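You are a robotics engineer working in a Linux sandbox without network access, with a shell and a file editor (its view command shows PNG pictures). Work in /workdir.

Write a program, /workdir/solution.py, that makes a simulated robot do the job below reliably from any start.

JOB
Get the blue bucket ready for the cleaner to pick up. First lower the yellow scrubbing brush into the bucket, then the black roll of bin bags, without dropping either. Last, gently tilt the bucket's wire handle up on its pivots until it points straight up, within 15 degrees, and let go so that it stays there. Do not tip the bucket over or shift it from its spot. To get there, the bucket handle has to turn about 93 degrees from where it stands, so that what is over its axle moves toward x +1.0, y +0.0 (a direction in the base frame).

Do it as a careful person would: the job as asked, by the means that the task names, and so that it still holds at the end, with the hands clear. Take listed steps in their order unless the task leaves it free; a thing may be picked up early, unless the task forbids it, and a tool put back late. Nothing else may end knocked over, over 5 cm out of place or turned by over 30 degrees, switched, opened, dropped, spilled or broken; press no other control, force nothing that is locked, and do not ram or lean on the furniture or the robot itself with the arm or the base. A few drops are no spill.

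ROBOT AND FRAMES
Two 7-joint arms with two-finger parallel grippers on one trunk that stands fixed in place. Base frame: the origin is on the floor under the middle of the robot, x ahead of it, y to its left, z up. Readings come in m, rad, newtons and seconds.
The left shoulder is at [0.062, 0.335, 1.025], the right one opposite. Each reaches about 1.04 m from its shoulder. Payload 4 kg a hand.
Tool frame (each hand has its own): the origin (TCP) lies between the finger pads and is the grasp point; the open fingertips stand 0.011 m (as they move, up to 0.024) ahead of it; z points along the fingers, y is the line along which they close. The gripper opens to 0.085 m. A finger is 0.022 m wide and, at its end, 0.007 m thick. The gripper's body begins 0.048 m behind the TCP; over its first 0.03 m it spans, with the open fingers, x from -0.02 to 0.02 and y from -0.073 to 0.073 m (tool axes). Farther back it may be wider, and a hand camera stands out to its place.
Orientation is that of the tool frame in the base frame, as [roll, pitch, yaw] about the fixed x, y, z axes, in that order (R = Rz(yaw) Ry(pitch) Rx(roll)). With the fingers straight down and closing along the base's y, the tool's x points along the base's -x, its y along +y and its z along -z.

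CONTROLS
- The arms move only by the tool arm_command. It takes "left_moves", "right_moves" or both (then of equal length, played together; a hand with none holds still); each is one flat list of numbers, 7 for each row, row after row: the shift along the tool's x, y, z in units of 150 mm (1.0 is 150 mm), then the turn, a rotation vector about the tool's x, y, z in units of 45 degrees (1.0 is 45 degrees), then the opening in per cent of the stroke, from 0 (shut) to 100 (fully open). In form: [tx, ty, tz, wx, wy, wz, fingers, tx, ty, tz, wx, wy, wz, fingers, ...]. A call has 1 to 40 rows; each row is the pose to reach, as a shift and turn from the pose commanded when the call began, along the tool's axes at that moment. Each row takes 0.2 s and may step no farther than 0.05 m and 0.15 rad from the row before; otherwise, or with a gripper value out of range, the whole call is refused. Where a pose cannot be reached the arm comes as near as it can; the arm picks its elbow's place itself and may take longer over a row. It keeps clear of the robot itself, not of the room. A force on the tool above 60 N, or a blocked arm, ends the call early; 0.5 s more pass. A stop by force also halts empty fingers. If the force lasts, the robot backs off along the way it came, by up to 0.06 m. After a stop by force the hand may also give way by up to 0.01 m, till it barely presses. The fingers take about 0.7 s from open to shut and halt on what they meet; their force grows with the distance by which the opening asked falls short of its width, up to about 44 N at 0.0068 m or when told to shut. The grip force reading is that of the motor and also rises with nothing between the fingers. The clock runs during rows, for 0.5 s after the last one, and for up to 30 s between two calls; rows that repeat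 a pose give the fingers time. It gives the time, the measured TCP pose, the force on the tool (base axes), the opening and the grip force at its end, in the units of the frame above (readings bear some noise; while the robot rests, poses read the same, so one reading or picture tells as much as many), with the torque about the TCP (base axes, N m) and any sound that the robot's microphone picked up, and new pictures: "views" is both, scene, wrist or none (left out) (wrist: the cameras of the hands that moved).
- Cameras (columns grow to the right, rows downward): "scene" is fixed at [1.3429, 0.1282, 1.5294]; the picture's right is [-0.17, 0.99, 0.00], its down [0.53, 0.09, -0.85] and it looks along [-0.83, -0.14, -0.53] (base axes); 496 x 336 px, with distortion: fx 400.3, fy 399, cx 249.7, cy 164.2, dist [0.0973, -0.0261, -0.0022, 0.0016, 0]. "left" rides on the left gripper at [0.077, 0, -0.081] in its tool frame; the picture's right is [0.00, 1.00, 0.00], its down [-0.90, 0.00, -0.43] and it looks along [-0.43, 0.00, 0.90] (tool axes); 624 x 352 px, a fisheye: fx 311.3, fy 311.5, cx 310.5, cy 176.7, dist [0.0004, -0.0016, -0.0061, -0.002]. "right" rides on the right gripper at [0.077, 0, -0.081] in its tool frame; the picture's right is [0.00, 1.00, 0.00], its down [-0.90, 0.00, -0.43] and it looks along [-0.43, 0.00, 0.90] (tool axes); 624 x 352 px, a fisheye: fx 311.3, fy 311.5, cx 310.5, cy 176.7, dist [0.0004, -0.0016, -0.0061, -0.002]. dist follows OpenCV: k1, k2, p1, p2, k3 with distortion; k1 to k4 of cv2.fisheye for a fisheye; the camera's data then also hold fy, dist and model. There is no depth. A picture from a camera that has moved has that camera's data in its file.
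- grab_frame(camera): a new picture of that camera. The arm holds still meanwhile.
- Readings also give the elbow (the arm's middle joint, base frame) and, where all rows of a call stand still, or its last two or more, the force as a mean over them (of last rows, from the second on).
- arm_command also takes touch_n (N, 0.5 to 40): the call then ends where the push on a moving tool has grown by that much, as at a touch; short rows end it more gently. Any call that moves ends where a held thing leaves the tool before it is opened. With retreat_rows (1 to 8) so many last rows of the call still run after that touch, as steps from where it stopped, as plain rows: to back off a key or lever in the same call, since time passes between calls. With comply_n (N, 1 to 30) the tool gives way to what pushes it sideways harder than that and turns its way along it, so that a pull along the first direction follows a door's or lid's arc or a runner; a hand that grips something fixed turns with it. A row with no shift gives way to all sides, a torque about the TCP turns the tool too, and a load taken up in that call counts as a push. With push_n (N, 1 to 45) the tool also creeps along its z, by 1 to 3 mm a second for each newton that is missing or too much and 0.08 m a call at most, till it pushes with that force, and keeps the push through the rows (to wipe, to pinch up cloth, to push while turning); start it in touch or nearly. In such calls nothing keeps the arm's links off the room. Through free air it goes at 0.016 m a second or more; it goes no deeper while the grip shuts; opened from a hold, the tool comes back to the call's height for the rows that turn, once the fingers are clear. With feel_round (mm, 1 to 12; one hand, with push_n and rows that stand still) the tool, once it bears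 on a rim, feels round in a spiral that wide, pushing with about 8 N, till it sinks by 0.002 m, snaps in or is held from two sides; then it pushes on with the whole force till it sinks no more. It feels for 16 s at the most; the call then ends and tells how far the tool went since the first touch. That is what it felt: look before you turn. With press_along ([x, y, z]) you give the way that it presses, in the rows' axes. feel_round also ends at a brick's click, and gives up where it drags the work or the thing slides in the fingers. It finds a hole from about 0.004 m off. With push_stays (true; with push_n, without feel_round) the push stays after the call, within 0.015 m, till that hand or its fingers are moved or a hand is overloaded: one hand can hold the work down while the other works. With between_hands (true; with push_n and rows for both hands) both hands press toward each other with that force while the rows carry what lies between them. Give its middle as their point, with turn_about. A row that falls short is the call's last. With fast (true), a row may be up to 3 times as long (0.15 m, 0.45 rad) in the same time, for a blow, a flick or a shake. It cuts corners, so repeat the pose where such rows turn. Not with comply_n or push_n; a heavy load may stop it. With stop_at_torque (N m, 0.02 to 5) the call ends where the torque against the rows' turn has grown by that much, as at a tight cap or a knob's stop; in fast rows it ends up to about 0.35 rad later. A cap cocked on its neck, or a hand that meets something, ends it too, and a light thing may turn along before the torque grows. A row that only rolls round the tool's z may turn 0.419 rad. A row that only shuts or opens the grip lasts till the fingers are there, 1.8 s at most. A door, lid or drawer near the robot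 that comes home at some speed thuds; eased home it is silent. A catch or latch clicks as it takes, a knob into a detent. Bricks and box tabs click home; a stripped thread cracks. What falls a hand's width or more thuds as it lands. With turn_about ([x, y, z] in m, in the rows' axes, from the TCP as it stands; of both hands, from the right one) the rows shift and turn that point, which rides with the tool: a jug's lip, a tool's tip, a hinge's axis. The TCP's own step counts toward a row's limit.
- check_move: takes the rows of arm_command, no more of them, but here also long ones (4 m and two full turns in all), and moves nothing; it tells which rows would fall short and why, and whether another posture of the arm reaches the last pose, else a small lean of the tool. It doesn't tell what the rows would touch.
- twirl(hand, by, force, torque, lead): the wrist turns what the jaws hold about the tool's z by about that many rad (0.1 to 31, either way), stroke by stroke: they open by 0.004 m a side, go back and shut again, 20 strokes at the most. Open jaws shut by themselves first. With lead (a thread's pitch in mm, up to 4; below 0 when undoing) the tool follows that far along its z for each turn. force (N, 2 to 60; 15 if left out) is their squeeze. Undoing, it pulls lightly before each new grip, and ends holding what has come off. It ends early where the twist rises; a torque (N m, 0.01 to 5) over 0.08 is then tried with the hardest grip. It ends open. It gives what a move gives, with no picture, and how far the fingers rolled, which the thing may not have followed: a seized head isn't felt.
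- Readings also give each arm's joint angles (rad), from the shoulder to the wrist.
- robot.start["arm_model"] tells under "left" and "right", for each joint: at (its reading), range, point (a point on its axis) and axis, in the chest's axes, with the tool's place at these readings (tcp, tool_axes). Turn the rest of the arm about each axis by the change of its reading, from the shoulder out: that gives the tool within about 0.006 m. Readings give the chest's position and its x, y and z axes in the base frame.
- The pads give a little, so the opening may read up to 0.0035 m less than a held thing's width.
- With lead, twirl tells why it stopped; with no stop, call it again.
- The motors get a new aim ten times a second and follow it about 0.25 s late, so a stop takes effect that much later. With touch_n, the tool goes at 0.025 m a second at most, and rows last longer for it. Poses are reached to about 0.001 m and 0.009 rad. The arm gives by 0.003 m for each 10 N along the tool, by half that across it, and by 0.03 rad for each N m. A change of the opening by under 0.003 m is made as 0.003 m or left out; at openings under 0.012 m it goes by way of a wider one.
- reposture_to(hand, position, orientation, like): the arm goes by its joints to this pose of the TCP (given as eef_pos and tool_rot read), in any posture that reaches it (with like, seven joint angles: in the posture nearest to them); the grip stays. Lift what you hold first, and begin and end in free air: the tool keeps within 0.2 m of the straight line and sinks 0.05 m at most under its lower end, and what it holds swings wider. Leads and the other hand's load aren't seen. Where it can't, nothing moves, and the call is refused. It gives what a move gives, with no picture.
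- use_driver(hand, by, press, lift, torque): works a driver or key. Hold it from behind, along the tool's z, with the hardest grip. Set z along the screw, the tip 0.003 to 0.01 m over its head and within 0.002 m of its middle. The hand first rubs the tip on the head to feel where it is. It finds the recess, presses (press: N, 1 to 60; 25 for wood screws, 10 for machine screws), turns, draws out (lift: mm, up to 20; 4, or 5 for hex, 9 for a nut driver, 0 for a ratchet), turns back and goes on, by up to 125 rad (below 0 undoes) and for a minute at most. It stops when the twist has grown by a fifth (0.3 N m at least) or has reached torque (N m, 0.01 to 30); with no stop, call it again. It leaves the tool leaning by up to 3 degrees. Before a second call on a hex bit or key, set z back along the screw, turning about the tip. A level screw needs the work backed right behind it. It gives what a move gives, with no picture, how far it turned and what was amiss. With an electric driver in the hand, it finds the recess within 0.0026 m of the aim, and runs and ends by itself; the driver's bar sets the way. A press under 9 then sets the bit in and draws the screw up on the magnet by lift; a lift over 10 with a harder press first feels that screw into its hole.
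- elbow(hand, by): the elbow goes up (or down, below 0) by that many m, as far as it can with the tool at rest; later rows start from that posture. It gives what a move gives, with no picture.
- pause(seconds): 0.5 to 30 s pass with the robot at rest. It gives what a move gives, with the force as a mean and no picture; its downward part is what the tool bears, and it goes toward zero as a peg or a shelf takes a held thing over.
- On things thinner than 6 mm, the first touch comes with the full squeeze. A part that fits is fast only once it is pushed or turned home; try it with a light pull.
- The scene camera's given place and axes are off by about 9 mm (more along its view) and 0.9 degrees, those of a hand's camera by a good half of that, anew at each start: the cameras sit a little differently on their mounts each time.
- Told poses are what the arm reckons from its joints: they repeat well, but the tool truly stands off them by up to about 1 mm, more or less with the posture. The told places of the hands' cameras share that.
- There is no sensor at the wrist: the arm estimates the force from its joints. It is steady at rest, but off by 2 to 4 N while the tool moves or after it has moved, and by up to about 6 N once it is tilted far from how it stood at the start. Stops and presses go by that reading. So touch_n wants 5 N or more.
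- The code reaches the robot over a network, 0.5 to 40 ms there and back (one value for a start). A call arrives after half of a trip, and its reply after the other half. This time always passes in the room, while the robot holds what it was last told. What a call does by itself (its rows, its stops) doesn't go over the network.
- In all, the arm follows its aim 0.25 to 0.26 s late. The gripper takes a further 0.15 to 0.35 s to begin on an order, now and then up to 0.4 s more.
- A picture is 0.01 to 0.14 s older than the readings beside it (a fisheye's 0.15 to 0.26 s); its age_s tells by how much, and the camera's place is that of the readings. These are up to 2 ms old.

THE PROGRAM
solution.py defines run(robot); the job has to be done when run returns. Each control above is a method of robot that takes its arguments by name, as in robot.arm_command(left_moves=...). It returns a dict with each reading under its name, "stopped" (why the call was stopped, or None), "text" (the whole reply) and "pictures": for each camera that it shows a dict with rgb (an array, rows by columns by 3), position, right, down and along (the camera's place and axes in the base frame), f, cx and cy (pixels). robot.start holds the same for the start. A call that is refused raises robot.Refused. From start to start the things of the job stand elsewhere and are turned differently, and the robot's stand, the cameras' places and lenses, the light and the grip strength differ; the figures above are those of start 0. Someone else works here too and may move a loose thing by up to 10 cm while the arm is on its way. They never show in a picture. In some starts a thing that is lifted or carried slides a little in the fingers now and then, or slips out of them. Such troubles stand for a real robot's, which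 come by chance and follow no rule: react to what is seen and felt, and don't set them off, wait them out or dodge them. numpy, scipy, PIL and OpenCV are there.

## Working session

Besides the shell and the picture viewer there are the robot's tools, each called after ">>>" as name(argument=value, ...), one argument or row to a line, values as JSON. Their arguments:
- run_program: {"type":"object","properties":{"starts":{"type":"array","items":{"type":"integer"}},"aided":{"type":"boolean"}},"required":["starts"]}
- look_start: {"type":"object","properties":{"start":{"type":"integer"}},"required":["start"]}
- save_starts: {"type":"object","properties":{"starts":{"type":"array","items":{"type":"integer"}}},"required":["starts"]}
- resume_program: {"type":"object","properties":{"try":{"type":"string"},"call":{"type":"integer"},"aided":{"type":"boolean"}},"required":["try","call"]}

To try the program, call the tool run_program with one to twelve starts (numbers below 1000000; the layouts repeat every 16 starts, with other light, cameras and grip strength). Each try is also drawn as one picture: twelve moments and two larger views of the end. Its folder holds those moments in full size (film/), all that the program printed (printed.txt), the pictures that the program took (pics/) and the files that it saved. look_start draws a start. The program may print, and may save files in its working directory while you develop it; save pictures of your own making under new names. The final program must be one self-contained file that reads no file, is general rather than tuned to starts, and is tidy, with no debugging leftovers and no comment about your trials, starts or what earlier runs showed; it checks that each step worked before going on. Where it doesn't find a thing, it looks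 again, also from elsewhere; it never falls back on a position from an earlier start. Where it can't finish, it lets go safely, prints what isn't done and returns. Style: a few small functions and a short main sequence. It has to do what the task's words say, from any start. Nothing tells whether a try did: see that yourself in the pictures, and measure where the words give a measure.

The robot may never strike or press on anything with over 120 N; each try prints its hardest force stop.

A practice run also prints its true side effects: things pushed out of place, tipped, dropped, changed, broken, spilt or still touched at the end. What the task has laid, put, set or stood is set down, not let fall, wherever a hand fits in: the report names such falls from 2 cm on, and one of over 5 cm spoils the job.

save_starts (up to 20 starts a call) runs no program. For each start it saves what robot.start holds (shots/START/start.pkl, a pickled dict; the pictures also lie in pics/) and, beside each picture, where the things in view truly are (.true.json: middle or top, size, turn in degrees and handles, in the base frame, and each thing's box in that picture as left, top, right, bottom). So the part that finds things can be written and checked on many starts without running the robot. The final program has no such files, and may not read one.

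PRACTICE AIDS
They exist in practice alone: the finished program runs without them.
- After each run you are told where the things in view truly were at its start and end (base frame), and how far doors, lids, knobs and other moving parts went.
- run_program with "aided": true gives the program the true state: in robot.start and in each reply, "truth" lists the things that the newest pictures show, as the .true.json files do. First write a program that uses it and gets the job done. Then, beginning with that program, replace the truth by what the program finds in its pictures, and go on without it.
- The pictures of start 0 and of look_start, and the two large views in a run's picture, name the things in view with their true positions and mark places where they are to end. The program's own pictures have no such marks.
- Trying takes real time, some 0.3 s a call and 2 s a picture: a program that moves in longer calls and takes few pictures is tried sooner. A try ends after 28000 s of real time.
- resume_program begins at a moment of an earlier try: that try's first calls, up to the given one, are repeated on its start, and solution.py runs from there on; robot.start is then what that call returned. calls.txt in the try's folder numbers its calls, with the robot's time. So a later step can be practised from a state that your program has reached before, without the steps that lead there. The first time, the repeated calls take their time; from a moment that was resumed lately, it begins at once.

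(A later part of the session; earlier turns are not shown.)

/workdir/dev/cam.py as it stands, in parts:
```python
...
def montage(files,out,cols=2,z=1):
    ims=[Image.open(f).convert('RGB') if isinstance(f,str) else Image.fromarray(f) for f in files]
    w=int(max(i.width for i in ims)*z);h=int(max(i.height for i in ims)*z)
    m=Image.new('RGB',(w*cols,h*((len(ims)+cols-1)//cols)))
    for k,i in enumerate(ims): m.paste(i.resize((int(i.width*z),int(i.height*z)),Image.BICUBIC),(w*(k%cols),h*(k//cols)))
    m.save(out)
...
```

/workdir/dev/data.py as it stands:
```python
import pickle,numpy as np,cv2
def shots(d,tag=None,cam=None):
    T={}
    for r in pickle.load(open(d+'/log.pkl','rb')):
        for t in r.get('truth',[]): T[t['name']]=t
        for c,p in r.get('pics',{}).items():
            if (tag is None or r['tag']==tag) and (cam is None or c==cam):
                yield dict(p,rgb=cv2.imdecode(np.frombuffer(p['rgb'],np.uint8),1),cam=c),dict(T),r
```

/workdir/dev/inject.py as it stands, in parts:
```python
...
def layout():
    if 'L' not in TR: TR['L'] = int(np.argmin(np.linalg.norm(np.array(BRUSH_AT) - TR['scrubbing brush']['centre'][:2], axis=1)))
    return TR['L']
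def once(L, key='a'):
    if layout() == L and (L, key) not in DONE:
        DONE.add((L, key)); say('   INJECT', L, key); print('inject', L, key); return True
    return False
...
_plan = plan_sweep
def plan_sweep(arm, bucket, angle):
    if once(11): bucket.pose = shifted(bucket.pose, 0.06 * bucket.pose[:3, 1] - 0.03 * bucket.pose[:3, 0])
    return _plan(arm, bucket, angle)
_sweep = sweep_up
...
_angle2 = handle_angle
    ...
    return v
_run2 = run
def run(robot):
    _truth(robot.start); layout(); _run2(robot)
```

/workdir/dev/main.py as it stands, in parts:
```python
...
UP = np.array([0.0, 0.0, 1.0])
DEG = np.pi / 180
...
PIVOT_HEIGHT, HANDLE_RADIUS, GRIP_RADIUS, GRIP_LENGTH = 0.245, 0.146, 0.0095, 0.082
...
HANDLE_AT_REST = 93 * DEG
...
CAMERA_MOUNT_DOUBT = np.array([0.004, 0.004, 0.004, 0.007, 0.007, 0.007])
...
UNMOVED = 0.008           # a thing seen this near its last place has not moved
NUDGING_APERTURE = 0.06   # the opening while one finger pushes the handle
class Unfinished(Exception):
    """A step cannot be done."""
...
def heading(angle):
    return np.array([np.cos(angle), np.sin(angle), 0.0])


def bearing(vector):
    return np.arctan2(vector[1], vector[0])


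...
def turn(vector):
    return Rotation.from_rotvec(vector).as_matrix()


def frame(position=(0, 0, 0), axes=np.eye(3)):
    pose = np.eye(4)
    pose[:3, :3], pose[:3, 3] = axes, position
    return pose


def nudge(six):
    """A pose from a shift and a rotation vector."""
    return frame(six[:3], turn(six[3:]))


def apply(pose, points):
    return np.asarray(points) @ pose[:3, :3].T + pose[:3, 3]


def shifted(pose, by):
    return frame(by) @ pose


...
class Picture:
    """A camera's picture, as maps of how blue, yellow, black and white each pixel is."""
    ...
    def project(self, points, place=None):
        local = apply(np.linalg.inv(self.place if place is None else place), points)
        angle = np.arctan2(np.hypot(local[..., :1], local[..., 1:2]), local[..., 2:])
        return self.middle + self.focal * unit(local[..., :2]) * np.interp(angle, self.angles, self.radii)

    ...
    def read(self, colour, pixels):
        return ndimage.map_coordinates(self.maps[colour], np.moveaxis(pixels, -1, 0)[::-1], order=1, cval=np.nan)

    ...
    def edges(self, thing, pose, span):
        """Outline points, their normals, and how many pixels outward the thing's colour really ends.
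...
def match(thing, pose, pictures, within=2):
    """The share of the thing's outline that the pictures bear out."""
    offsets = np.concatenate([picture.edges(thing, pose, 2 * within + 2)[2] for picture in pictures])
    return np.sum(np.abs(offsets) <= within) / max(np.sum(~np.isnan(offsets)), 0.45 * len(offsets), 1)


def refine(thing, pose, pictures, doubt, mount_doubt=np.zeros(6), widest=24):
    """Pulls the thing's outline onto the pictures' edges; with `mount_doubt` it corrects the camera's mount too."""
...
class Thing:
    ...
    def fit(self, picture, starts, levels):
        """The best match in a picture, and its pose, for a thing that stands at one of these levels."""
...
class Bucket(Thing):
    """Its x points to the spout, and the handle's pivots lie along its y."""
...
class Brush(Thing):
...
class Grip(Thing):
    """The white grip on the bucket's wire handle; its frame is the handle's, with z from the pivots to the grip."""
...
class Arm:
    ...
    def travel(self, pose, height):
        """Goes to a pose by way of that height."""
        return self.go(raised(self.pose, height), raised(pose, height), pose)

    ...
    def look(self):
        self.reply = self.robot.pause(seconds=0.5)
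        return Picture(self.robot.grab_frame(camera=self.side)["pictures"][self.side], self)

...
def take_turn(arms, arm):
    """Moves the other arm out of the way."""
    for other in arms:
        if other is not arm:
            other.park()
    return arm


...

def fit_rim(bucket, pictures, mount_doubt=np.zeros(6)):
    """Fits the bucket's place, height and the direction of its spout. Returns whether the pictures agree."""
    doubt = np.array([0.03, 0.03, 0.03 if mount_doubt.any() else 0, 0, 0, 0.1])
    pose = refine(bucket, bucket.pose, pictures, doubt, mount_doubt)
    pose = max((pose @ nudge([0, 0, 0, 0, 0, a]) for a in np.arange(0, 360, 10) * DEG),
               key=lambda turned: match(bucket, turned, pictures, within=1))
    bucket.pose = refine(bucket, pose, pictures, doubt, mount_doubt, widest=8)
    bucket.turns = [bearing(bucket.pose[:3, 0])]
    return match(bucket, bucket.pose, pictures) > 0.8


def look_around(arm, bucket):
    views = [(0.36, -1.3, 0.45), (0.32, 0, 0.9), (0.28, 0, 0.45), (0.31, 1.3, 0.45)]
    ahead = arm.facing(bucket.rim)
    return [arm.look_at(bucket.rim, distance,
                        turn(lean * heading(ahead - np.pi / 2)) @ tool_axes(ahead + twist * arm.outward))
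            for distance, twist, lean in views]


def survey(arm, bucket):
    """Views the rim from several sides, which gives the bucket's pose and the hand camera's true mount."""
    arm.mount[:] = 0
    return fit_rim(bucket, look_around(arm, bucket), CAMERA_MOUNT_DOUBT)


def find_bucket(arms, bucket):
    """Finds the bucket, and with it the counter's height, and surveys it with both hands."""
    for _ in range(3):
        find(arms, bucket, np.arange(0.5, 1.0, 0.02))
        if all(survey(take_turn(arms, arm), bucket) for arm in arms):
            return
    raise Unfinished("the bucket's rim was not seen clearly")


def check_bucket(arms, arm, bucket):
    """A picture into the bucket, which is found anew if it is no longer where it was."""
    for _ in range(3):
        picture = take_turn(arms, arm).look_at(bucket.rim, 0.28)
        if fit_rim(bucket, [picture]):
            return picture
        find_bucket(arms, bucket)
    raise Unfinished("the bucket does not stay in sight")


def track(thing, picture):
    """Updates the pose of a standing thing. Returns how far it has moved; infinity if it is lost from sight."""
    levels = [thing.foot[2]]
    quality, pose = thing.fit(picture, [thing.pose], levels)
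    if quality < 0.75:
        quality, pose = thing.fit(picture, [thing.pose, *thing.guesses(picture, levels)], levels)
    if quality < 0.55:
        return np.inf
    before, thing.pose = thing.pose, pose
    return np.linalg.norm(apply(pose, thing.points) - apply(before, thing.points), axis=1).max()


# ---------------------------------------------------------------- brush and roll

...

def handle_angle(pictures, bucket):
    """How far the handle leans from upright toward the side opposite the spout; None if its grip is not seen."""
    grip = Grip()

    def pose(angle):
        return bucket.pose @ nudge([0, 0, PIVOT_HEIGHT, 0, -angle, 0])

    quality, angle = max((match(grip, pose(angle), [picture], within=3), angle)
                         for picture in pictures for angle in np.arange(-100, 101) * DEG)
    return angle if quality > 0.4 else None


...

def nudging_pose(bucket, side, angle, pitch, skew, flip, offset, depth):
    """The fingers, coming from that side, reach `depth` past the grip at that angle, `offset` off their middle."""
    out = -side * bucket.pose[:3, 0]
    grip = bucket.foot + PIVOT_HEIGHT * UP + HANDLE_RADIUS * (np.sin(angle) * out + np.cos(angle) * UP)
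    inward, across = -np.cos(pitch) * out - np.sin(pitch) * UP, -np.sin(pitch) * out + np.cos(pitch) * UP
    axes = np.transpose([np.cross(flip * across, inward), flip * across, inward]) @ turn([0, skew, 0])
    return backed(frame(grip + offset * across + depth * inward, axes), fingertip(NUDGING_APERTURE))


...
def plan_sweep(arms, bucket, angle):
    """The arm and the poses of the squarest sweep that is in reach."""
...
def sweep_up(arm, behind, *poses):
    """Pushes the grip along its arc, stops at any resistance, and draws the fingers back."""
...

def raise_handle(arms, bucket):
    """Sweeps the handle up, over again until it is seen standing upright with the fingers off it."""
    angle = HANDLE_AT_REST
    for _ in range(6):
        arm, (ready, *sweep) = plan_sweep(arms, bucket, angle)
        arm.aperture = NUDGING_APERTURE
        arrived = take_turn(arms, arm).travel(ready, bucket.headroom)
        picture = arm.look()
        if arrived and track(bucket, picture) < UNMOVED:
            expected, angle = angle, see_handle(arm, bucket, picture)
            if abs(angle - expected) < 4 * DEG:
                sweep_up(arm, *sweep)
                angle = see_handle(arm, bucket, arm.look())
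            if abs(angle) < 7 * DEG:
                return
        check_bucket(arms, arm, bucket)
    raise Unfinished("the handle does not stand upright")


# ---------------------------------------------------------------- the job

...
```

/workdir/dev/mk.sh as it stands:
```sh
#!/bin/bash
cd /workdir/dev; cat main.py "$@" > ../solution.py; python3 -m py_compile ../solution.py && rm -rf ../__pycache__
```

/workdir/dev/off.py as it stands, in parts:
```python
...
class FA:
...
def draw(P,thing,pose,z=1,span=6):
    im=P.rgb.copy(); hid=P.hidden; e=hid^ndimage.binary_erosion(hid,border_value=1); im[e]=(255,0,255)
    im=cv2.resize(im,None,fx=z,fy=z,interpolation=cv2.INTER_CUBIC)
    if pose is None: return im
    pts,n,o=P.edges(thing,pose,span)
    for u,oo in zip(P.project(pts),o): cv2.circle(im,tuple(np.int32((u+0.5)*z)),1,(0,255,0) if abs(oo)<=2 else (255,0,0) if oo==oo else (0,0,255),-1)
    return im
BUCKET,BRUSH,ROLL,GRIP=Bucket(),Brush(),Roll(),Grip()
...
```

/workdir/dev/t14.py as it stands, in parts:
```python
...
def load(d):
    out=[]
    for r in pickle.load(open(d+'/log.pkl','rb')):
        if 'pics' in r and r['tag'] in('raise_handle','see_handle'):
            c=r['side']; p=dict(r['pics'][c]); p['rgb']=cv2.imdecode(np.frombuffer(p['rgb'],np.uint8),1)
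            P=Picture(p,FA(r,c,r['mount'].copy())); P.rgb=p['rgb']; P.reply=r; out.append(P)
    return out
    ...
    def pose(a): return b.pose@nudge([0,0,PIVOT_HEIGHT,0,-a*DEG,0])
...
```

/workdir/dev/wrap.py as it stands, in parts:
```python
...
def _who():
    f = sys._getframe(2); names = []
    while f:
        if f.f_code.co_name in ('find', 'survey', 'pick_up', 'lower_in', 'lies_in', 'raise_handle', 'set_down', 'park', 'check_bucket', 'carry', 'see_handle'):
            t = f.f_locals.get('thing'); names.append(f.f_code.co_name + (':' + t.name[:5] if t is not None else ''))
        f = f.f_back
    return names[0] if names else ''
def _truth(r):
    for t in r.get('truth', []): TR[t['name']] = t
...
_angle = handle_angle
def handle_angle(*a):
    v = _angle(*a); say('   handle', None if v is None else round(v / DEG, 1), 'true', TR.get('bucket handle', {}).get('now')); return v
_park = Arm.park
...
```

View /workdir/pics/z.png

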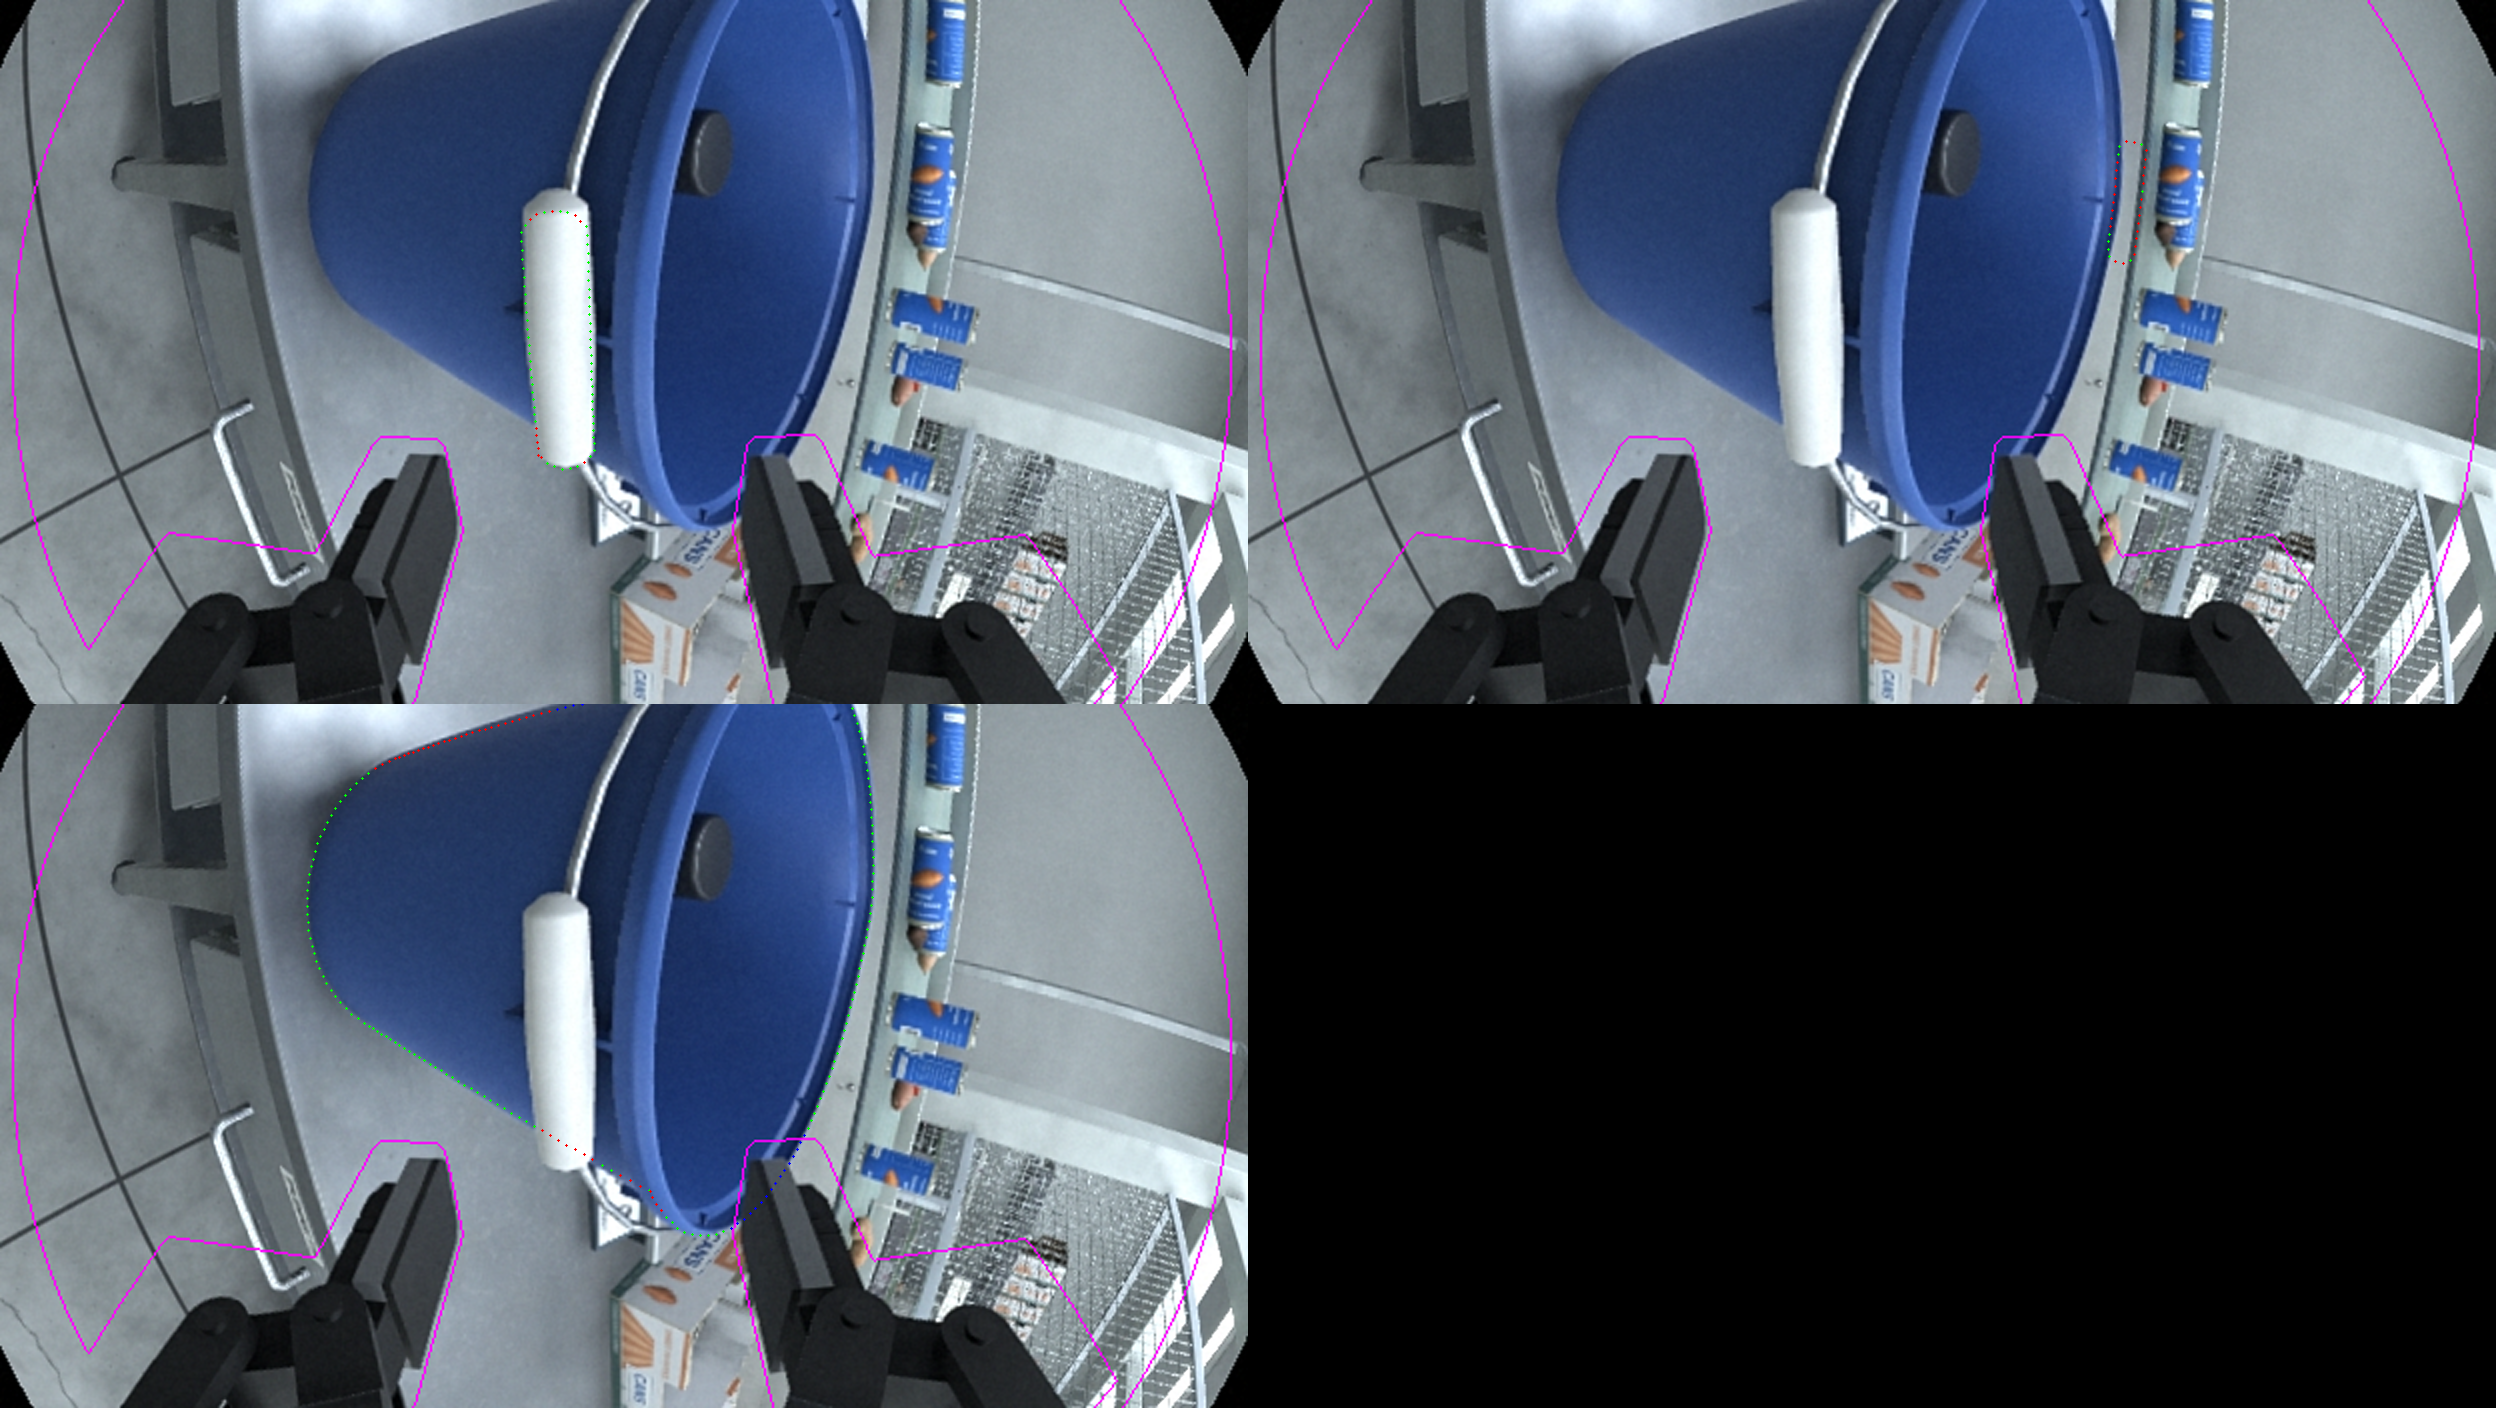

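```bash
cd /workdir/dev; cat > t15.py <<'E'
from off import *
import sys
from multiprocessing import Pool
A=np.arange(-100,101)
def work(d):
    L=pickle.load(open(d+'/log.pkl','rb')); recs=[r for r in L if 'pics' in r]
    def mk(r,mount=None):
        c=r['side']; p=dict(r['pics'][c]); p['rgb']=cv2.imdecode(np.frombuffer(p['rgb'],np.uint8),1)
        return Picture(p,FA(r,c,(r['mount'] if mount is None else mount).copy()))
    txt=open(d+'/log.txt').read()
    import re
    m=re.findall(r'survey True \[([^\]]*)\] yaw (-?\d+)',txt)
    if not m: return []
    b=Bucket(); b.pose=frame([float(v) for v in m[-1][0].split()],turn(float(m[-1][1])*DEG*UP))
    def curve(Ps): return np.array([match(GRIP,b.pose@nudge([0,0,PIVOT_HEIGHT,0,-a*DEG,0]),Ps,within=3) for a in A])
    out=[]
    for side in('left','right'):
        mount=[r['mount'] for r in recs if r['side']==side][-1]
        S=[mk(r,mount) for r in recs if r['side']==side and r['tag']=='survey'][:4]
        if len(S)==4: out.append((d,'around',93,curve(S)))
    H=[r for r in recs if r['tag']=='raise_handle']
    if len(H)==2 or '109' in d:
        P=mk(H[0]); track(b,P); out.append((d,'before',93,curve([P])))
        if len(H)>1: out.append((d,'after',0,curve([mk(H[1])])))
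    S=[mk(r) for r in recs if r['tag']=='see_handle']
    for i in range(0,len(S),4): out.append((d,'see',None,curve(S[i:i+4])))
    return out
if __name__=='__main__':
    ds=[g[:-8] for g in sorted(glob.glob('/workdir/runs/01[1-5]*/log.pkl'))]
    with Pool(4) as p: R=sum(p.map(work,ds),[])
    pickle.dump(R,open('t15.pkl','wb'))
    for kind in('around','before','after'):
        t=np.array([(c[abs(A-a)<=4].max(),c[abs(A-a)>6].max(),A[np.argmax(c*(abs(A-a)<=6))]-a) for d,k,a,c in R if k==kind])
        print(kind,len(t),'true',np.percentile(t[:,0],[0,5,25,50]),'false',np.percentile(t[:,1],[50,75,95,100]),'margin',np.sort(t[:,0]-t[:,1])[:5],'err',t[:,2].min(),t[:,2].max())
    for d,k,a,c in R:
        if k=='see': print(d,A[c.argmax()],c.max(),c[abs(A-A[c.argmax()])>6].max())
E
nproc; OMP_NUM_THREADS=1 OPENBLAS_NUM_THREADS=1 python3 t15.py
```

```text
2
around 88 true [0.276 0.366 0.483 0.711] false [0.53  0.596 0.634 0.667] margin [-0.116 -0.066 -0.056 -0.048 -0.018] err -6.0 5.0
before 42 true [0.138 0.763 0.812 0.844] false [0.657 0.72  0.884 0.889] margin [-0.439 -0.278 -0.083 -0.034 -0.006] err -5.0 2.0
after 41 true [0.014 0.113 0.903 0.921] false [0.41  0.434 0.49  0.842] margin [-0.729 -0.625 -0.421  0.402  0.404] err -6.0 6.0
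/workdir/runs/012_start48 94 0.9238095238095239 0.6818181818181818
/workdir/runs/012_start60 92 0.6408450704225352 0.5064102564102564
/workdir/runs/012_start60 0 0.9141630901287554 0.3503184713375796
```

```bash
cd /workdir/dev; python3 - <<'E'
s=open('t15.py').read()
old=s[s.index("    def curve(Ps)"):s.index("    out=[]\n    for side")]
new='''    def one(P,a):
        pose=b.pose@nudge([0,0,PIVOT_HEIGHT,0,-a*DEG,0]); o=P.edges(GRIP,pose,8)[2]
        w=P.read('white',P.project(apply(pose,np.linspace((0,-0.03,HANDLE_RADIUS),(0,0.03,HANDLE_RADIUS),9))))
        return np.sum(abs(o)<=3),np.sum(~np.isnan(o)),len(o),np.nanmedian(w) if np.isfinite(w).any() else 0,P.top
    def curve(Ps):
        for P in Ps: P.top=np.nanpercentile(P.maps['white'],99)
        return np.array([[one(P,a) for P in Ps] for a in A])
'''
s=s.replace(old,new); s=s[:s.index("    for kind in")]
s=s.replace("01[1-5]*/log.pkl'))]","01[01345]*/log.pkl'))]+['/workdir/runs/012_start60']")
open('t15.py','w').write(s)
E
OMP_NUM_THREADS=1 OPENBLAS_NUM_THREADS=1 python3 t15.py
cat > t16.py <<'E'
import pickle,numpy as np
np.set_printoptions(precision=2,suppress=True,linewidth=200)
R=pickle.load(open('t15.pkl','rb')); A=np.arange(-100,101)
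def sc(c,mode):
    i,v,n,w,top=np.moveaxis(c,-1,0); q=i/np.maximum(np.maximum(v,0.45*n),1)
    if mode=='max': return q.max(1)
    if mode=='joint': return i.sum(1)/np.maximum(v.sum(1),0.45*n.sum(1))
    br=np.clip(w/top,0,1)
    if mode=='bright': return (q*br).mean(1)
    if mode=='bright2': return (q*br**2).mean(1)
    if mode=='abs': return (q*w).mean(1)
    if mode=='absmax': return (q*w).max(1)
for mode in('max','joint','bright','bright2','abs','absmax'):
  print(mode)
  for kind in('around','before','after'):
    S=[(d,a,sc(c,mode)) for d,k,a,c in R if k==kind and '012' not in d]
    t=np.array([(c[abs(A-a)<=4].max(),c[abs(A-a)>6].max(),A[np.argmax(c*(abs(A-a)>6))]) for d,a,c in S])
    o=np.argsort(t[:,0]-t[:,1])[:4]
    print(' ',kind,len(t),'true',np.percentile(t[:,0],[0,5,25,50]),'false',np.percentile(t[:,1],[50,75,95,100]),'margin',(t[:,0]-t[:,1])[o],t[o,2],[S[k][0][-12:] for k in o[:2]])
E
python3 t16.py
```

```text
max
  around 76 true [0.44 0.57 0.83 0.93] false [0.83 0.91 0.95 1.  ] margin [-0.13 -0.04 -0.04 -0.02] [ 84. 100. -79.  82.] ['015_start107', '/013_start75']
  before 32 true [0.2  0.77 0.82 0.85] false [0.66 0.72 0.89 0.89] margin [-0.28 -0.08 -0.03 -0.01] [ 40. -80. -80. -81.] ['015_start107', '015_start109']
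  after 31 true [0.01 0.83 0.91 0.92] false [0.42 0.43 0.46 0.47] margin [-0.42  0.4   0.44  0.44] [-81.  76.  89.  84.] ['015_start107', '/013_start77']
joint
  around 76 true [0.28 0.37 0.56 0.74] false [0.55 0.6  0.63 0.66] margin [-0.12 -0.07 -0.06 -0.02] [84. 84. 83. 83.] ['/013_start75', '015_start107']
  before 32 true [0.2  0.77 0.82 0.85] false [0.66 0.72 0.89 0.89] margin [-0.28 -0.08 -0.03 -0.01] [ 40. -80. -80. -81.] ['015_start107', '015_start109']
  after 31 true [0.01 0.83 0.91 0.92] false [0.42 0.43 0.46 0.47] margin [-0.42  0.4   0.44  0.44] [-81.  76.  89.  84.] ['015_start107', '/013_start77']
bright
  around 76 true [0.14 0.2  0.31 0.45] false [0.4  0.44 0.48 0.49] margin [-0.13 -0.1  -0.06 -0.06] [84. 84. 84. 86.] ['/014_start76', '/010_start12']
  before 32 true [0.05 0.6  0.79 0.82] false [0.36 0.42 0.59 0.61] margin [-0.42  0.19  0.24  0.29] [ 40. -80. -80. -81.] ['015_start107', '015_start109']
  after 31 true [0.   0.79 0.86 0.91] false [0.26 0.28 0.3  0.39] margin [-0.26  0.47  0.52  0.52] [-85.  86.  88. -72.] ['015_start107', '/014_start69']
bright2
  around 76 true [0.11 0.15 0.26 0.37] false [0.33 0.39 0.44 0.48] margin [-0.12 -0.09 -0.06 -0.03] [84. 84. 84. 85.] ['/014_start76', '/010_start12']
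  before 32 true [0.02 0.47 0.77 0.81] false [0.24 0.28 0.43 0.52] margin [-0.44  0.28  0.29  0.35] [ 40.  41. -81. -34.] ['015_start107', '/013_start75']
  after 31 true [0.   0.73 0.83 0.9 ] false [0.17 0.21 0.22 0.36] margin [-0.16  0.48  0.55  0.56] [-85.  86.  88. -72.] ['015_start107', '/014_start69']
abs
  around 76 true [0.2  0.29 0.49 0.68] false [0.6  0.68 0.74 0.79] margin [-0.2  -0.15 -0.1  -0.09] [84. 84. 84. 86.] ['/014_start76', '/010_start12']
  before 32 true [0.07 0.91 1.08 1.24] false [0.53 0.65 0.9  0.98] margin [-0.62  0.28  0.37  0.42] [ 40. -80. -80. -81.] ['015_start107', '015_start109']
  after 31 true [0.   1.17 1.3  1.4 ] false [0.4  0.44 0.47 0.63] margin [-0.38  0.71  0.81  0.84] [-85.  86.  88. -72.] ['015_start107', '/014_start69']
absmax
  around 76 true [0.5  0.57 0.97 1.28] false [1.16 1.37 1.5  1.53] margin [-0.2  -0.18 -0.13 -0.13] [-67. 100.  85.  82.] ['s/010_start1', '/013_start75']
  before 32 true [0.07 0.91 1.08 1.24] false [0.53 0.65 0.9  0.98] margin [-0.62  0.28  0.37  0.42] [ 40. -80. -80. -81.] ['015_start107', '015_start109']
  after 31 true [0.   1.17 1.3  1.4 ] false [0.4  0.44 0.47 0.63] margin [-0.38  0.71  0.81  0.84] [-85.  86.  88. -72.] ['015_start107', '/014_start69']
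```

```bash
cd /workdir/runs; for d in 01[01345]_*; do echo -n "$d: "; grep -E "survey (True|False)|track bucket|   handle" $d/log.txt | sed -E 's/.*survey (True|False).*\] yaw (-?[0-9]+).*/S\2/; s/.*track bucket moved [0-9.a-z]+ q ([0-9.]+) \[[^]]*\] yaw (-?[0-9]+).*/T\2/; s/ *handle ([-0-9.A-Za-z]+).*/H\1/' | tr '\n' ' '; echo; done
```

```text
010_start1: S1 S0 T0 T0 H93.0 H0.0 
010_start12: S90 S90 T90 T90 H92.0 H0.0 
010_start13: S1 S1 T1 T1 H93.0 H0.0 
010_start15: S1 S-0 T-0 T-0 H92.0 H0.0 
010_start3: S0 S-0 T-0 T-0 H94.0 H0.0 
010_start8: S0 S0 T0 T0 H93.0 H0.0 
011_start35: S1 S1 T1 T1 T1 H93.0 H-1.0 
011_start36: S98 S98 T98 T100 T98 H93.0 H0.0 
011_start38: S0 S1 T1 T0 T0 H92.0 H-1.0 
011_start39: S0 S-0 T-0 T0 T0 H93.0 H0.0 
011_start40: S1 S-0 T-0 T1 T1 H92.0 H-1.0 
011_start41: S-91 S-91 T-91 T-92 T-91 H94.0 H0.0 
011_start46: S6 S6 T6 T6 T6 H92.0 H-1.0 
011_start47: S1 S0 T0 T0 T0 H93.0 H0.0 
013_start64: S-2 S-2 T-2 T-2 T-2 H93.0 H0.0 
013_start70: S1 S1 T1 T0 T0 H92.0 H-1.0 
013_start71: S0 S-0 T-0 T0 T0 H93.0 H1.0 
013_start73: S-91 S-92 T-92 T-91 T-91 H93.0 H-1.0 
013_start75: S-95 S-95 T-95 T-96 T-95 H93.0 H-1.0 
013_start77: S1 S0 T0 T1 T1 H93.0 H0.0 
014_start64: S1 S-0 T-0 T1 T0 H93.0 H0.0 
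014_start67: S0 S0 T0 T2 T-0 H92.0 H-1.0 
014_start69: S-82 S-82 T-82 T-80 T-82 H93.0 H0.0 
014_start76: S89 S90 T90 T93 T90 H94.0 H0.0 
014_start80: S1 S0 T0 T1 T0 H91.0 H-1.0 
014_start96: S1 S0 T0 T1 T0 H93.0 H-1.0 
015_start100: S98 S98 T98 T98 T98 H94.0 H0.0 
015_start101: S-82 S-82 T-82 T-81 T-81 H93.0 H0.0 
015_start102: S0 S0 T0 T-0 T-0 H92.0 H-1.0 
015_start103: S0 S0 T0 T-0 T0 H93.0 H0.0 
015_start104: S0 S0 T0 T0 T0 H92.0 H-1.0 
015_start105: S-91 S-91 T-91 T-114 T-91 H94.0 H0.0 
015_start106: S0 S0 T0 T0 T-0 H92.0 H-2.0 
015_start107: S-95 S-96 T-96 T-95 T-96 H92.0 H-1.0 
015_start108: S90 S90 T90 T90 T90 H93.0 H1.0 
015_start109: S2 S0 T0 T1 T1 H-80.0 
015_start110: S7 S6 T6 T6 T6 H92.0 H-1.0 
015_start111: S0 S0 T0 T-0 T0 H92.0 H-1.0 
```

```bash
cd /workdir/dev; grep "survey True\|track bucket" ../runs/015_start107/log.txt; python3 - <<'E'
s=open('main.py').read()

a=s.index("def fit_rim("); b=s.index("def look_around(")
s=s[:a]+s[b:]

old=s[s.index("def survey("):s.index("def find_bucket(")]
new='''def survey(arm, bucket):
    """Fits the bucket's place, height and spout, and the hand camera's true mount, to views from several sides.

    Returns whether the views agree."""
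    arm.mount[:] = 0
    pictures, doubt = look_around(arm, bucket), np.array([0.03, 0.03, 0.03, 0, 0, 0.1])
    pose = refine(bucket, bucket.pose, pictures, doubt, CAMERA_MOUNT_DOUBT)
    pose = max((pose @ nudge([0, 0, 0, 0, 0, a]) for a in np.arange(0, 360, 10) * DEG),
               key=lambda turned: match(bucket, turned, pictures, within=1))
    bucket.pose = refine(bucket, pose, pictures, doubt, CAMERA_MOUNT_DOUBT, widest=8)
    bucket.turns = [bearing(bucket.pose[:3, 0])]
    return match(bucket, bucket.pose, pictures) > 0.8


'''
s=s.replace(old,new)

old=s[s.index("def check_bucket("):s.index("def track(")]
s=s.replace(old,'')
new=old.replace("if fit_rim(bucket, [picture]):","if track(bucket, picture) < UNMOVED:")
mark="# ---------------------------------------------------------------- brush and roll"
s=s.replace(mark,new+mark)

old=s[s.index("def handle_angle("):s.index("def nudging_pose(")]
new='''def handle_angle(pictures, bucket, expected, spread=20):
    """How far the handle leans from upright, away from the spout; None unless its grip is seen about as expected."""
    grip = Grip()
    angles = expected + np.arange(-spread, spread + 1) * DEG
    quality, angle = max((match(grip, bucket.pose @ nudge([0, 0, PIVOT_HEIGHT, 0, -a, 0]), pictures, within=3), a)
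                         for a in angles[np.abs(angles) < HANDLE_AT_REST + 5 * DEG])
    return angle if quality > 0.55 else None


def find_handle(arms, arm, bucket):
    """Surveys the bucket anew and reads the handle's angle from all around. At rest the rim may hide its grip."""
    find_bucket(arms, bucket)
    angle = handle_angle(look_around(take_turn(arms, arm), bucket), bucket, 0, spread=100)
    return HANDLE_AT_REST if angle is None else angle


'''
s=s.replace(old,new)

old=s[s.index("def raise_handle("):s.index("# ---------------------------------------------------------------- the job")]
new='''def raise_handle(arms, bucket):
    """Sweeps the handle up, over again until it is seen standing upright with the fingers off it."""
    angle = HANDLE_AT_REST
    for _ in range(6):
        arm, (ready, *sweep) = plan_sweep(arms, bucket, angle)
        arm.aperture = NUDGING_APERTURE
        arrived = take_turn(arms, arm).travel(ready, bucket.headroom)
        picture = arm.look()
        seen = handle_angle([picture], bucket, angle) if arrived and track(bucket, picture) < UNMOVED else None
        if seen is not None and abs(seen - angle) < 4.5 * DEG:
            sweep_up(arm, *sweep)
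            seen = handle_angle([arm.look()], bucket, 0)
        angle = find_handle(arms, arm, bucket) if seen is None else seen
        if abs(angle) < 7 * DEG:
            return
    raise Unfinished("the handle does not stand upright")


'''
s=s.replace(old,new)
open('main.py','w').write(s)

w=open('wrap.py').read()
w=w.replace("'see_handle')","'find_handle')").replace("def handle_angle(*a):\n    v = _angle(*a)","def handle_angle(*a, **k):\n    v = _angle(*a, **k)")
open('wrap.py','w').write(w)
E
awk 'length>120' main.py; grep -n "fit_rim\|see_handle" main.py wrap.py; sed -n '/^def look_around/,/^def choose_grasp/p' main.py
```

```text
   survey True [0.701 0.029 0.72 ] yaw -95 [ 7.767  1.278  2.165 -2.933  0.443  1.687]
   survey True [0.7   0.03  0.721] yaw -96 [ -2.069   1.889 -12.309   6.596  -8.85    0.305]
   track bucket moved 0.0011 q 0.91 [0.701 0.029 0.721] yaw -96
   track bucket moved 0.001 q 0.97 [0.701 0.03  0.721] yaw -95
   track bucket moved 0.0011 q 0.7 [0.701 0.03  0.721] yaw -96
def look_around(arm, bucket):
    views = [(0.36, -1.3, 0.45), (0.32, 0, 0.9), (0.28, 0, 0.45), (0.31, 1.3, 0.45)]
    ahead = arm.facing(bucket.rim)
    return [arm.look_at(bucket.rim, distance,
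                        turn(lean * heading(ahead - np.pi / 2)) @ tool_axes(ahead + twist * arm.outward))
            for distance, twist, lean in views]


def survey(arm, bucket):
    """Fits the bucket's place, height and spout, and the hand camera's true mount, to views from several sides.

    Returns whether the views agree."""
    arm.mount[:] = 0
    pictures, doubt = look_around(arm, bucket), np.array([0.03, 0.03, 0.03, 0, 0, 0.1])
    pose = refine(bucket, bucket.pose, pictures, doubt, CAMERA_MOUNT_DOUBT)
    pose = max((pose @ nudge([0, 0, 0, 0, 0, a]) for a in np.arange(0, 360, 10) * DEG),
               key=lambda turned: match(bucket, turned, pictures, within=1))
    bucket.pose = refine(bucket, pose, pictures, doubt, CAMERA_MOUNT_DOUBT, widest=8)
    bucket.turns = [bearing(bucket.pose[:3, 0])]
    return match(bucket, bucket.pose, pictures) > 0.8


def find_bucket(arms, bucket):
    """Finds the bucket, and with it the counter's height, and surveys it with both hands."""
    for _ in range(3):
        find(arms, bucket, np.arange(0.5, 1.0, 0.02))
        if all(survey(take_turn(arms, arm), bucket) for arm in arms):
            return
    raise Unfinished("the bucket's rim was not seen clearly")


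def track(thing, picture):
    """Updates the pose of a standing thing. Returns how far it has moved; infinity if it is lost from sight."""
    levels = [thing.foot[2]]
    quality, pose = thing.fit(picture, [thing.pose], levels)
    if quality < 0.75:
        quality, pose = thing.fit(picture, [thing.pose, *thing.guesses(picture, levels)], levels)
    if quality < 0.55:
        return np.inf
    before, thing.pose = thing.pose, pose
    return np.linalg.norm(apply(pose, thing.points) - apply(before, thing.points), axis=1).max()


def check_bucket(arms, arm, bucket):
    """A picture into the bucket, which is found anew if it is no longer where it was."""
    for _ in range(3):
        picture = take_turn(arms, arm).look_at(bucket.rim, 0.28)
        if track(bucket, picture) < UNMOVED:
            return picture
        find_bucket(arms, bucket)
    raise Unfinished("the bucket does not stay in sight")


# ---------------------------------------------------------------- brush and roll

def choose_grasp(arm, thing, bucket):
```

```bash
cd /workdir/runs; cat > ../dev/margins.py <<'E'
import glob,re,sys,collections,numpy as np
np.set_printoptions(precision=3,suppress=True,linewidth=200)
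Q=collections.defaultdict(list)
for f in sorted(glob.glob('/workdir/runs/'+sys.argv[1]+'/log.txt')):
    tag='';last=''
    for l in open(f):
        m=re.match(r'   picture \d+ (\w+) (\S+)',l)
        if m: tag=m[2]+('/scene' if m[1]=='scene' else '')
        m=re.match(r'   track (\w+).* moved (\S+) q (\S+)',l)
        if m and float(m[2])<0.02: Q['track q',m[1],tag].append(float(m[3])); Q['track mv',m[1],tag].append(-float(m[2]))
        m=re.match(r'   locate (\w+)[a-z ]* ([\d.]+) ',l)
        if m: last=m
        if re.match(r'[lr] (pick_up|survey)',l) and last and tag.startswith('find'): Q['found',last[1],''].append(float(last[2])); last=''
        m=re.match(r'   lies_in \w+ (\S+)',l)
        if m: Q['cover','',''].append(float(m[1]))
for k in sorted(Q): v=np.sort(Q[k]); print(k,len(v),v[:6],np.median(v))
E
python3 ../dev/margins.py '01[1345]*'
```

```text
('cover', '', '') 64 [0.059 0.061 0.061 0.061 0.062 0.062] 0.0805
('found', 'brush', '') 32 [0.87 0.93 0.98 1.   1.   1.  ] 1.0
('found', 'bucket', '') 32 [0.78 0.79 0.81 0.81 0.81 0.81] 1.0
('found', 'roll', '') 32 [0.68 0.71 0.71 0.71 0.71 0.74] 0.85
('track mv', 'brush', 'pick_up:brush') 68 [-0.004 -0.004 -0.003 -0.003 -0.003 -0.003] -0.0016
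('track mv', 'bucket', 'lower_in:brush') 32 [-0.003 -0.002 -0.002 -0.002 -0.002 -0.002] -0.0012
('track mv', 'bucket', 'lower_in:roll') 32 [-0.004 -0.003 -0.003 -0.003 -0.003 -0.003] -0.0017
('track mv', 'bucket', 'raise_handle') 32 [-0.003 -0.003 -0.003 -0.002 -0.002 -0.002] -0.0014
('track mv', 'roll', 'pick_up:roll') 64 [-0.005 -0.004 -0.004 -0.004 -0.004 -0.004] -0.0006000000000000001
('track q', 'brush', 'pick_up:brush') 68 [0.74 0.79 0.8  0.81 0.83 0.83] 0.92
('track q', 'bucket', 'lower_in:brush') 32 [0.91 0.91 0.91 0.91 0.92 0.93] 0.985
('track q', 'bucket', 'lower_in:roll') 32 [0.84 0.87 0.88 0.88 0.88 0.88] 0.935
('track q', 'bucket', 'raise_handle') 32 [0.62 0.7  0.76 0.83 0.83 0.87] 0.925
('track q', 'roll', 'pick_up:roll') 64 [0.6  0.65 0.67 0.69 0.69 0.69] 0.955
```

```bash
cd /workdir/dev; cat > t17.py <<'E'
from off import *
import re,sys
from multiprocessing import Pool
def items(d):
    recs=[r for r in pickle.load(open(d+'/log.pkl','rb')) if 'pics' in r]; k=None
    for l in open(d+'/log.txt'):
        m=re.match(r'   picture (\d+)',l)
        if m: k=int(m[1])
        m=re.match(r'   track (\w+).* moved (\S+) q (\S+) \[([^\]]*)\] yaw (\S+)',l)
        if m and float(m[2])<0.02:
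            r=recs[k]; c=r['side']; p=dict(r['pics'][c]); p['rgb']=cv2.imdecode(np.frombuffer(p['rgb'],np.uint8),1)
            def mk(p=p,r=r,c=c):
                P=Picture(p,FA(r,c,r['mount'].copy())); P.rgb=p['rgb']; return P
            yield d,k,r['tag'],{'brush':BRUSH,'roll':ROLL,'bucket':BUCKET}[m[1]],float(m[3]),frame([float(v) for v in m[4].split()],turn(float(m[5])*DEG*UP)),mk
ds=[g[:-8] for g in sorted(glob.glob('/workdir/runs/01[1345]*/log.pkl'))]
def false(d):
    out=[]; rng=np.random.default_rng(0)
    for d,k,tag,T,q,pose,mk in items(d):
        P=mk()
        for _ in range(4):
            st=shifted(pose,rng.uniform(0.02,0.1)*heading(rng.uniform(0,7))); qq,p=T.fit(P,[st],[pose[2,3]])
            if np.linalg.norm(p[:3,3]-st[:3,3])<0.008: out.append((T.name,tag,qq))
            elif np.linalg.norm(p[:3,3]-pose[:3,3])>0.01: out.append((T.name,'elsewhere',qq))
    return out
if __name__=='__main__':
    I=sorted((i for d in ds for i in items(d)),key=lambda i:i[4])
    sel=[i for i in I if i[3] is ROLL][:4]+[i for i in I if i[3] is BUCKET][:2]
    print([(i[0][-12:],i[1],i[4]) for i in sel])
    montage([draw(i[6](),i[3],i[5]) for i in sel],'../pics/z.png',2,1)
    with Pool(2) as p: R=sum(p.map(false,ds),[])
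    for key in sorted({r[:2] for r in R}): v=np.sort([r[2] for r in R if r[:2]==key]); print(key,len(v),v[-6:])
E
OMP_NUM_THREADS=1 OPENBLAS_NUM_THREADS=1 python3 t17.py
```

```text
[('/014_start76', 19, 0.6), ('/014_start67', 19, 0.65), ('/011_start46', 19, 0.67), ('/013_start73', 20, 0.69), ('015_start101', 22, 0.62), ('015_start107', 22, 0.7)]
('brush', 'elsewhere') 66 [0.433 0.451 0.458 0.533 0.54  0.555]
('brush', 'pick_up:brush') 146 [0.149 0.2   0.2   0.209 0.281 0.295]
('bucket', 'elsewhere') 31 [0.18  0.194 0.206 0.217 0.221 0.23 ]
('bucket', 'lower_in:brush') 6 [0.032 0.037 0.045 0.048 0.054 0.055]
('bucket', 'lower_in:roll ') 1 [0.045]
('roll of bin bags', 'elsewhere') 130 [0.205 0.209 0.271 0.277 0.282 0.308]
('roll of bin bags', 'pick_up:roll ') 65 [0.148 0.159 0.162 0.169 0.177 0.187]
```

View /workdir/pics/z.png

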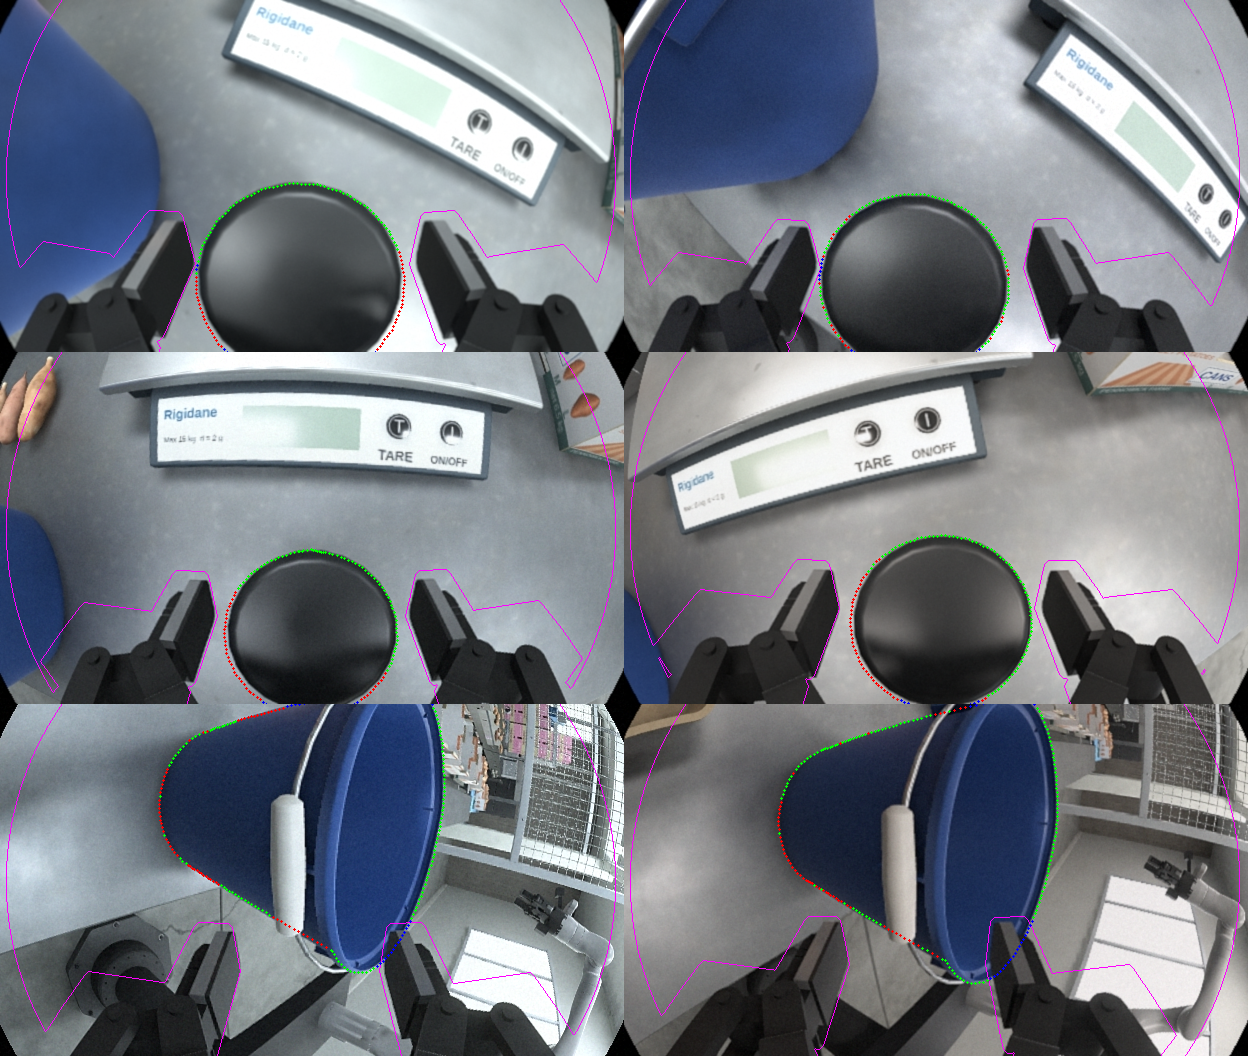

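```bash
cd /workdir/dev; python3 - <<'E'
s=open('main.py').read()
old=s[s.index("    if quality < 0.55:\n        return np.inf"):s.index("def check_bucket(")]
new='''    moved = np.linalg.norm(apply(pose, thing.points) - apply(thing.pose, thing.points), axis=1).max()
    if quality < (0.4 if moved < UNMOVED else 0.55):
        return np.inf
    thing.pose = pose
    return moved


'''
open('main.py','w').write(s.replace(old,new))
s=open('inject.py').read()
old=s[s.index("def handle_angle("):s.index("_run2 = run")]
new='''def handle_angle(pictures, bucket, expected, **k):
    v = _angle2(pictures, bucket, expected, **k)
    if len(pictures) == 1 and v is not None and once(12, abs(v) > 1): return None
    return v
'''
s=s.replace(old,new)
s=s.replace("    return _plan(arm, bucket, angle)","    if once(15): bucket.pose = bucket.pose @ nudge([0, 0, 0, 0, 0, 0.4])\n    return _plan(arm, bucket, angle)")
s=s.replace("    _truth(robot.start); layout(); _run2(robot)","    _truth(robot.start); layout()\n    if layout() in (7, 13):\n        Brush.elbow_room = 0.34\n    _run2(robot)")
open('inject.py','w').write(s)
E
./mk.sh wrap.py inject.py
```

```text
(no output)
```

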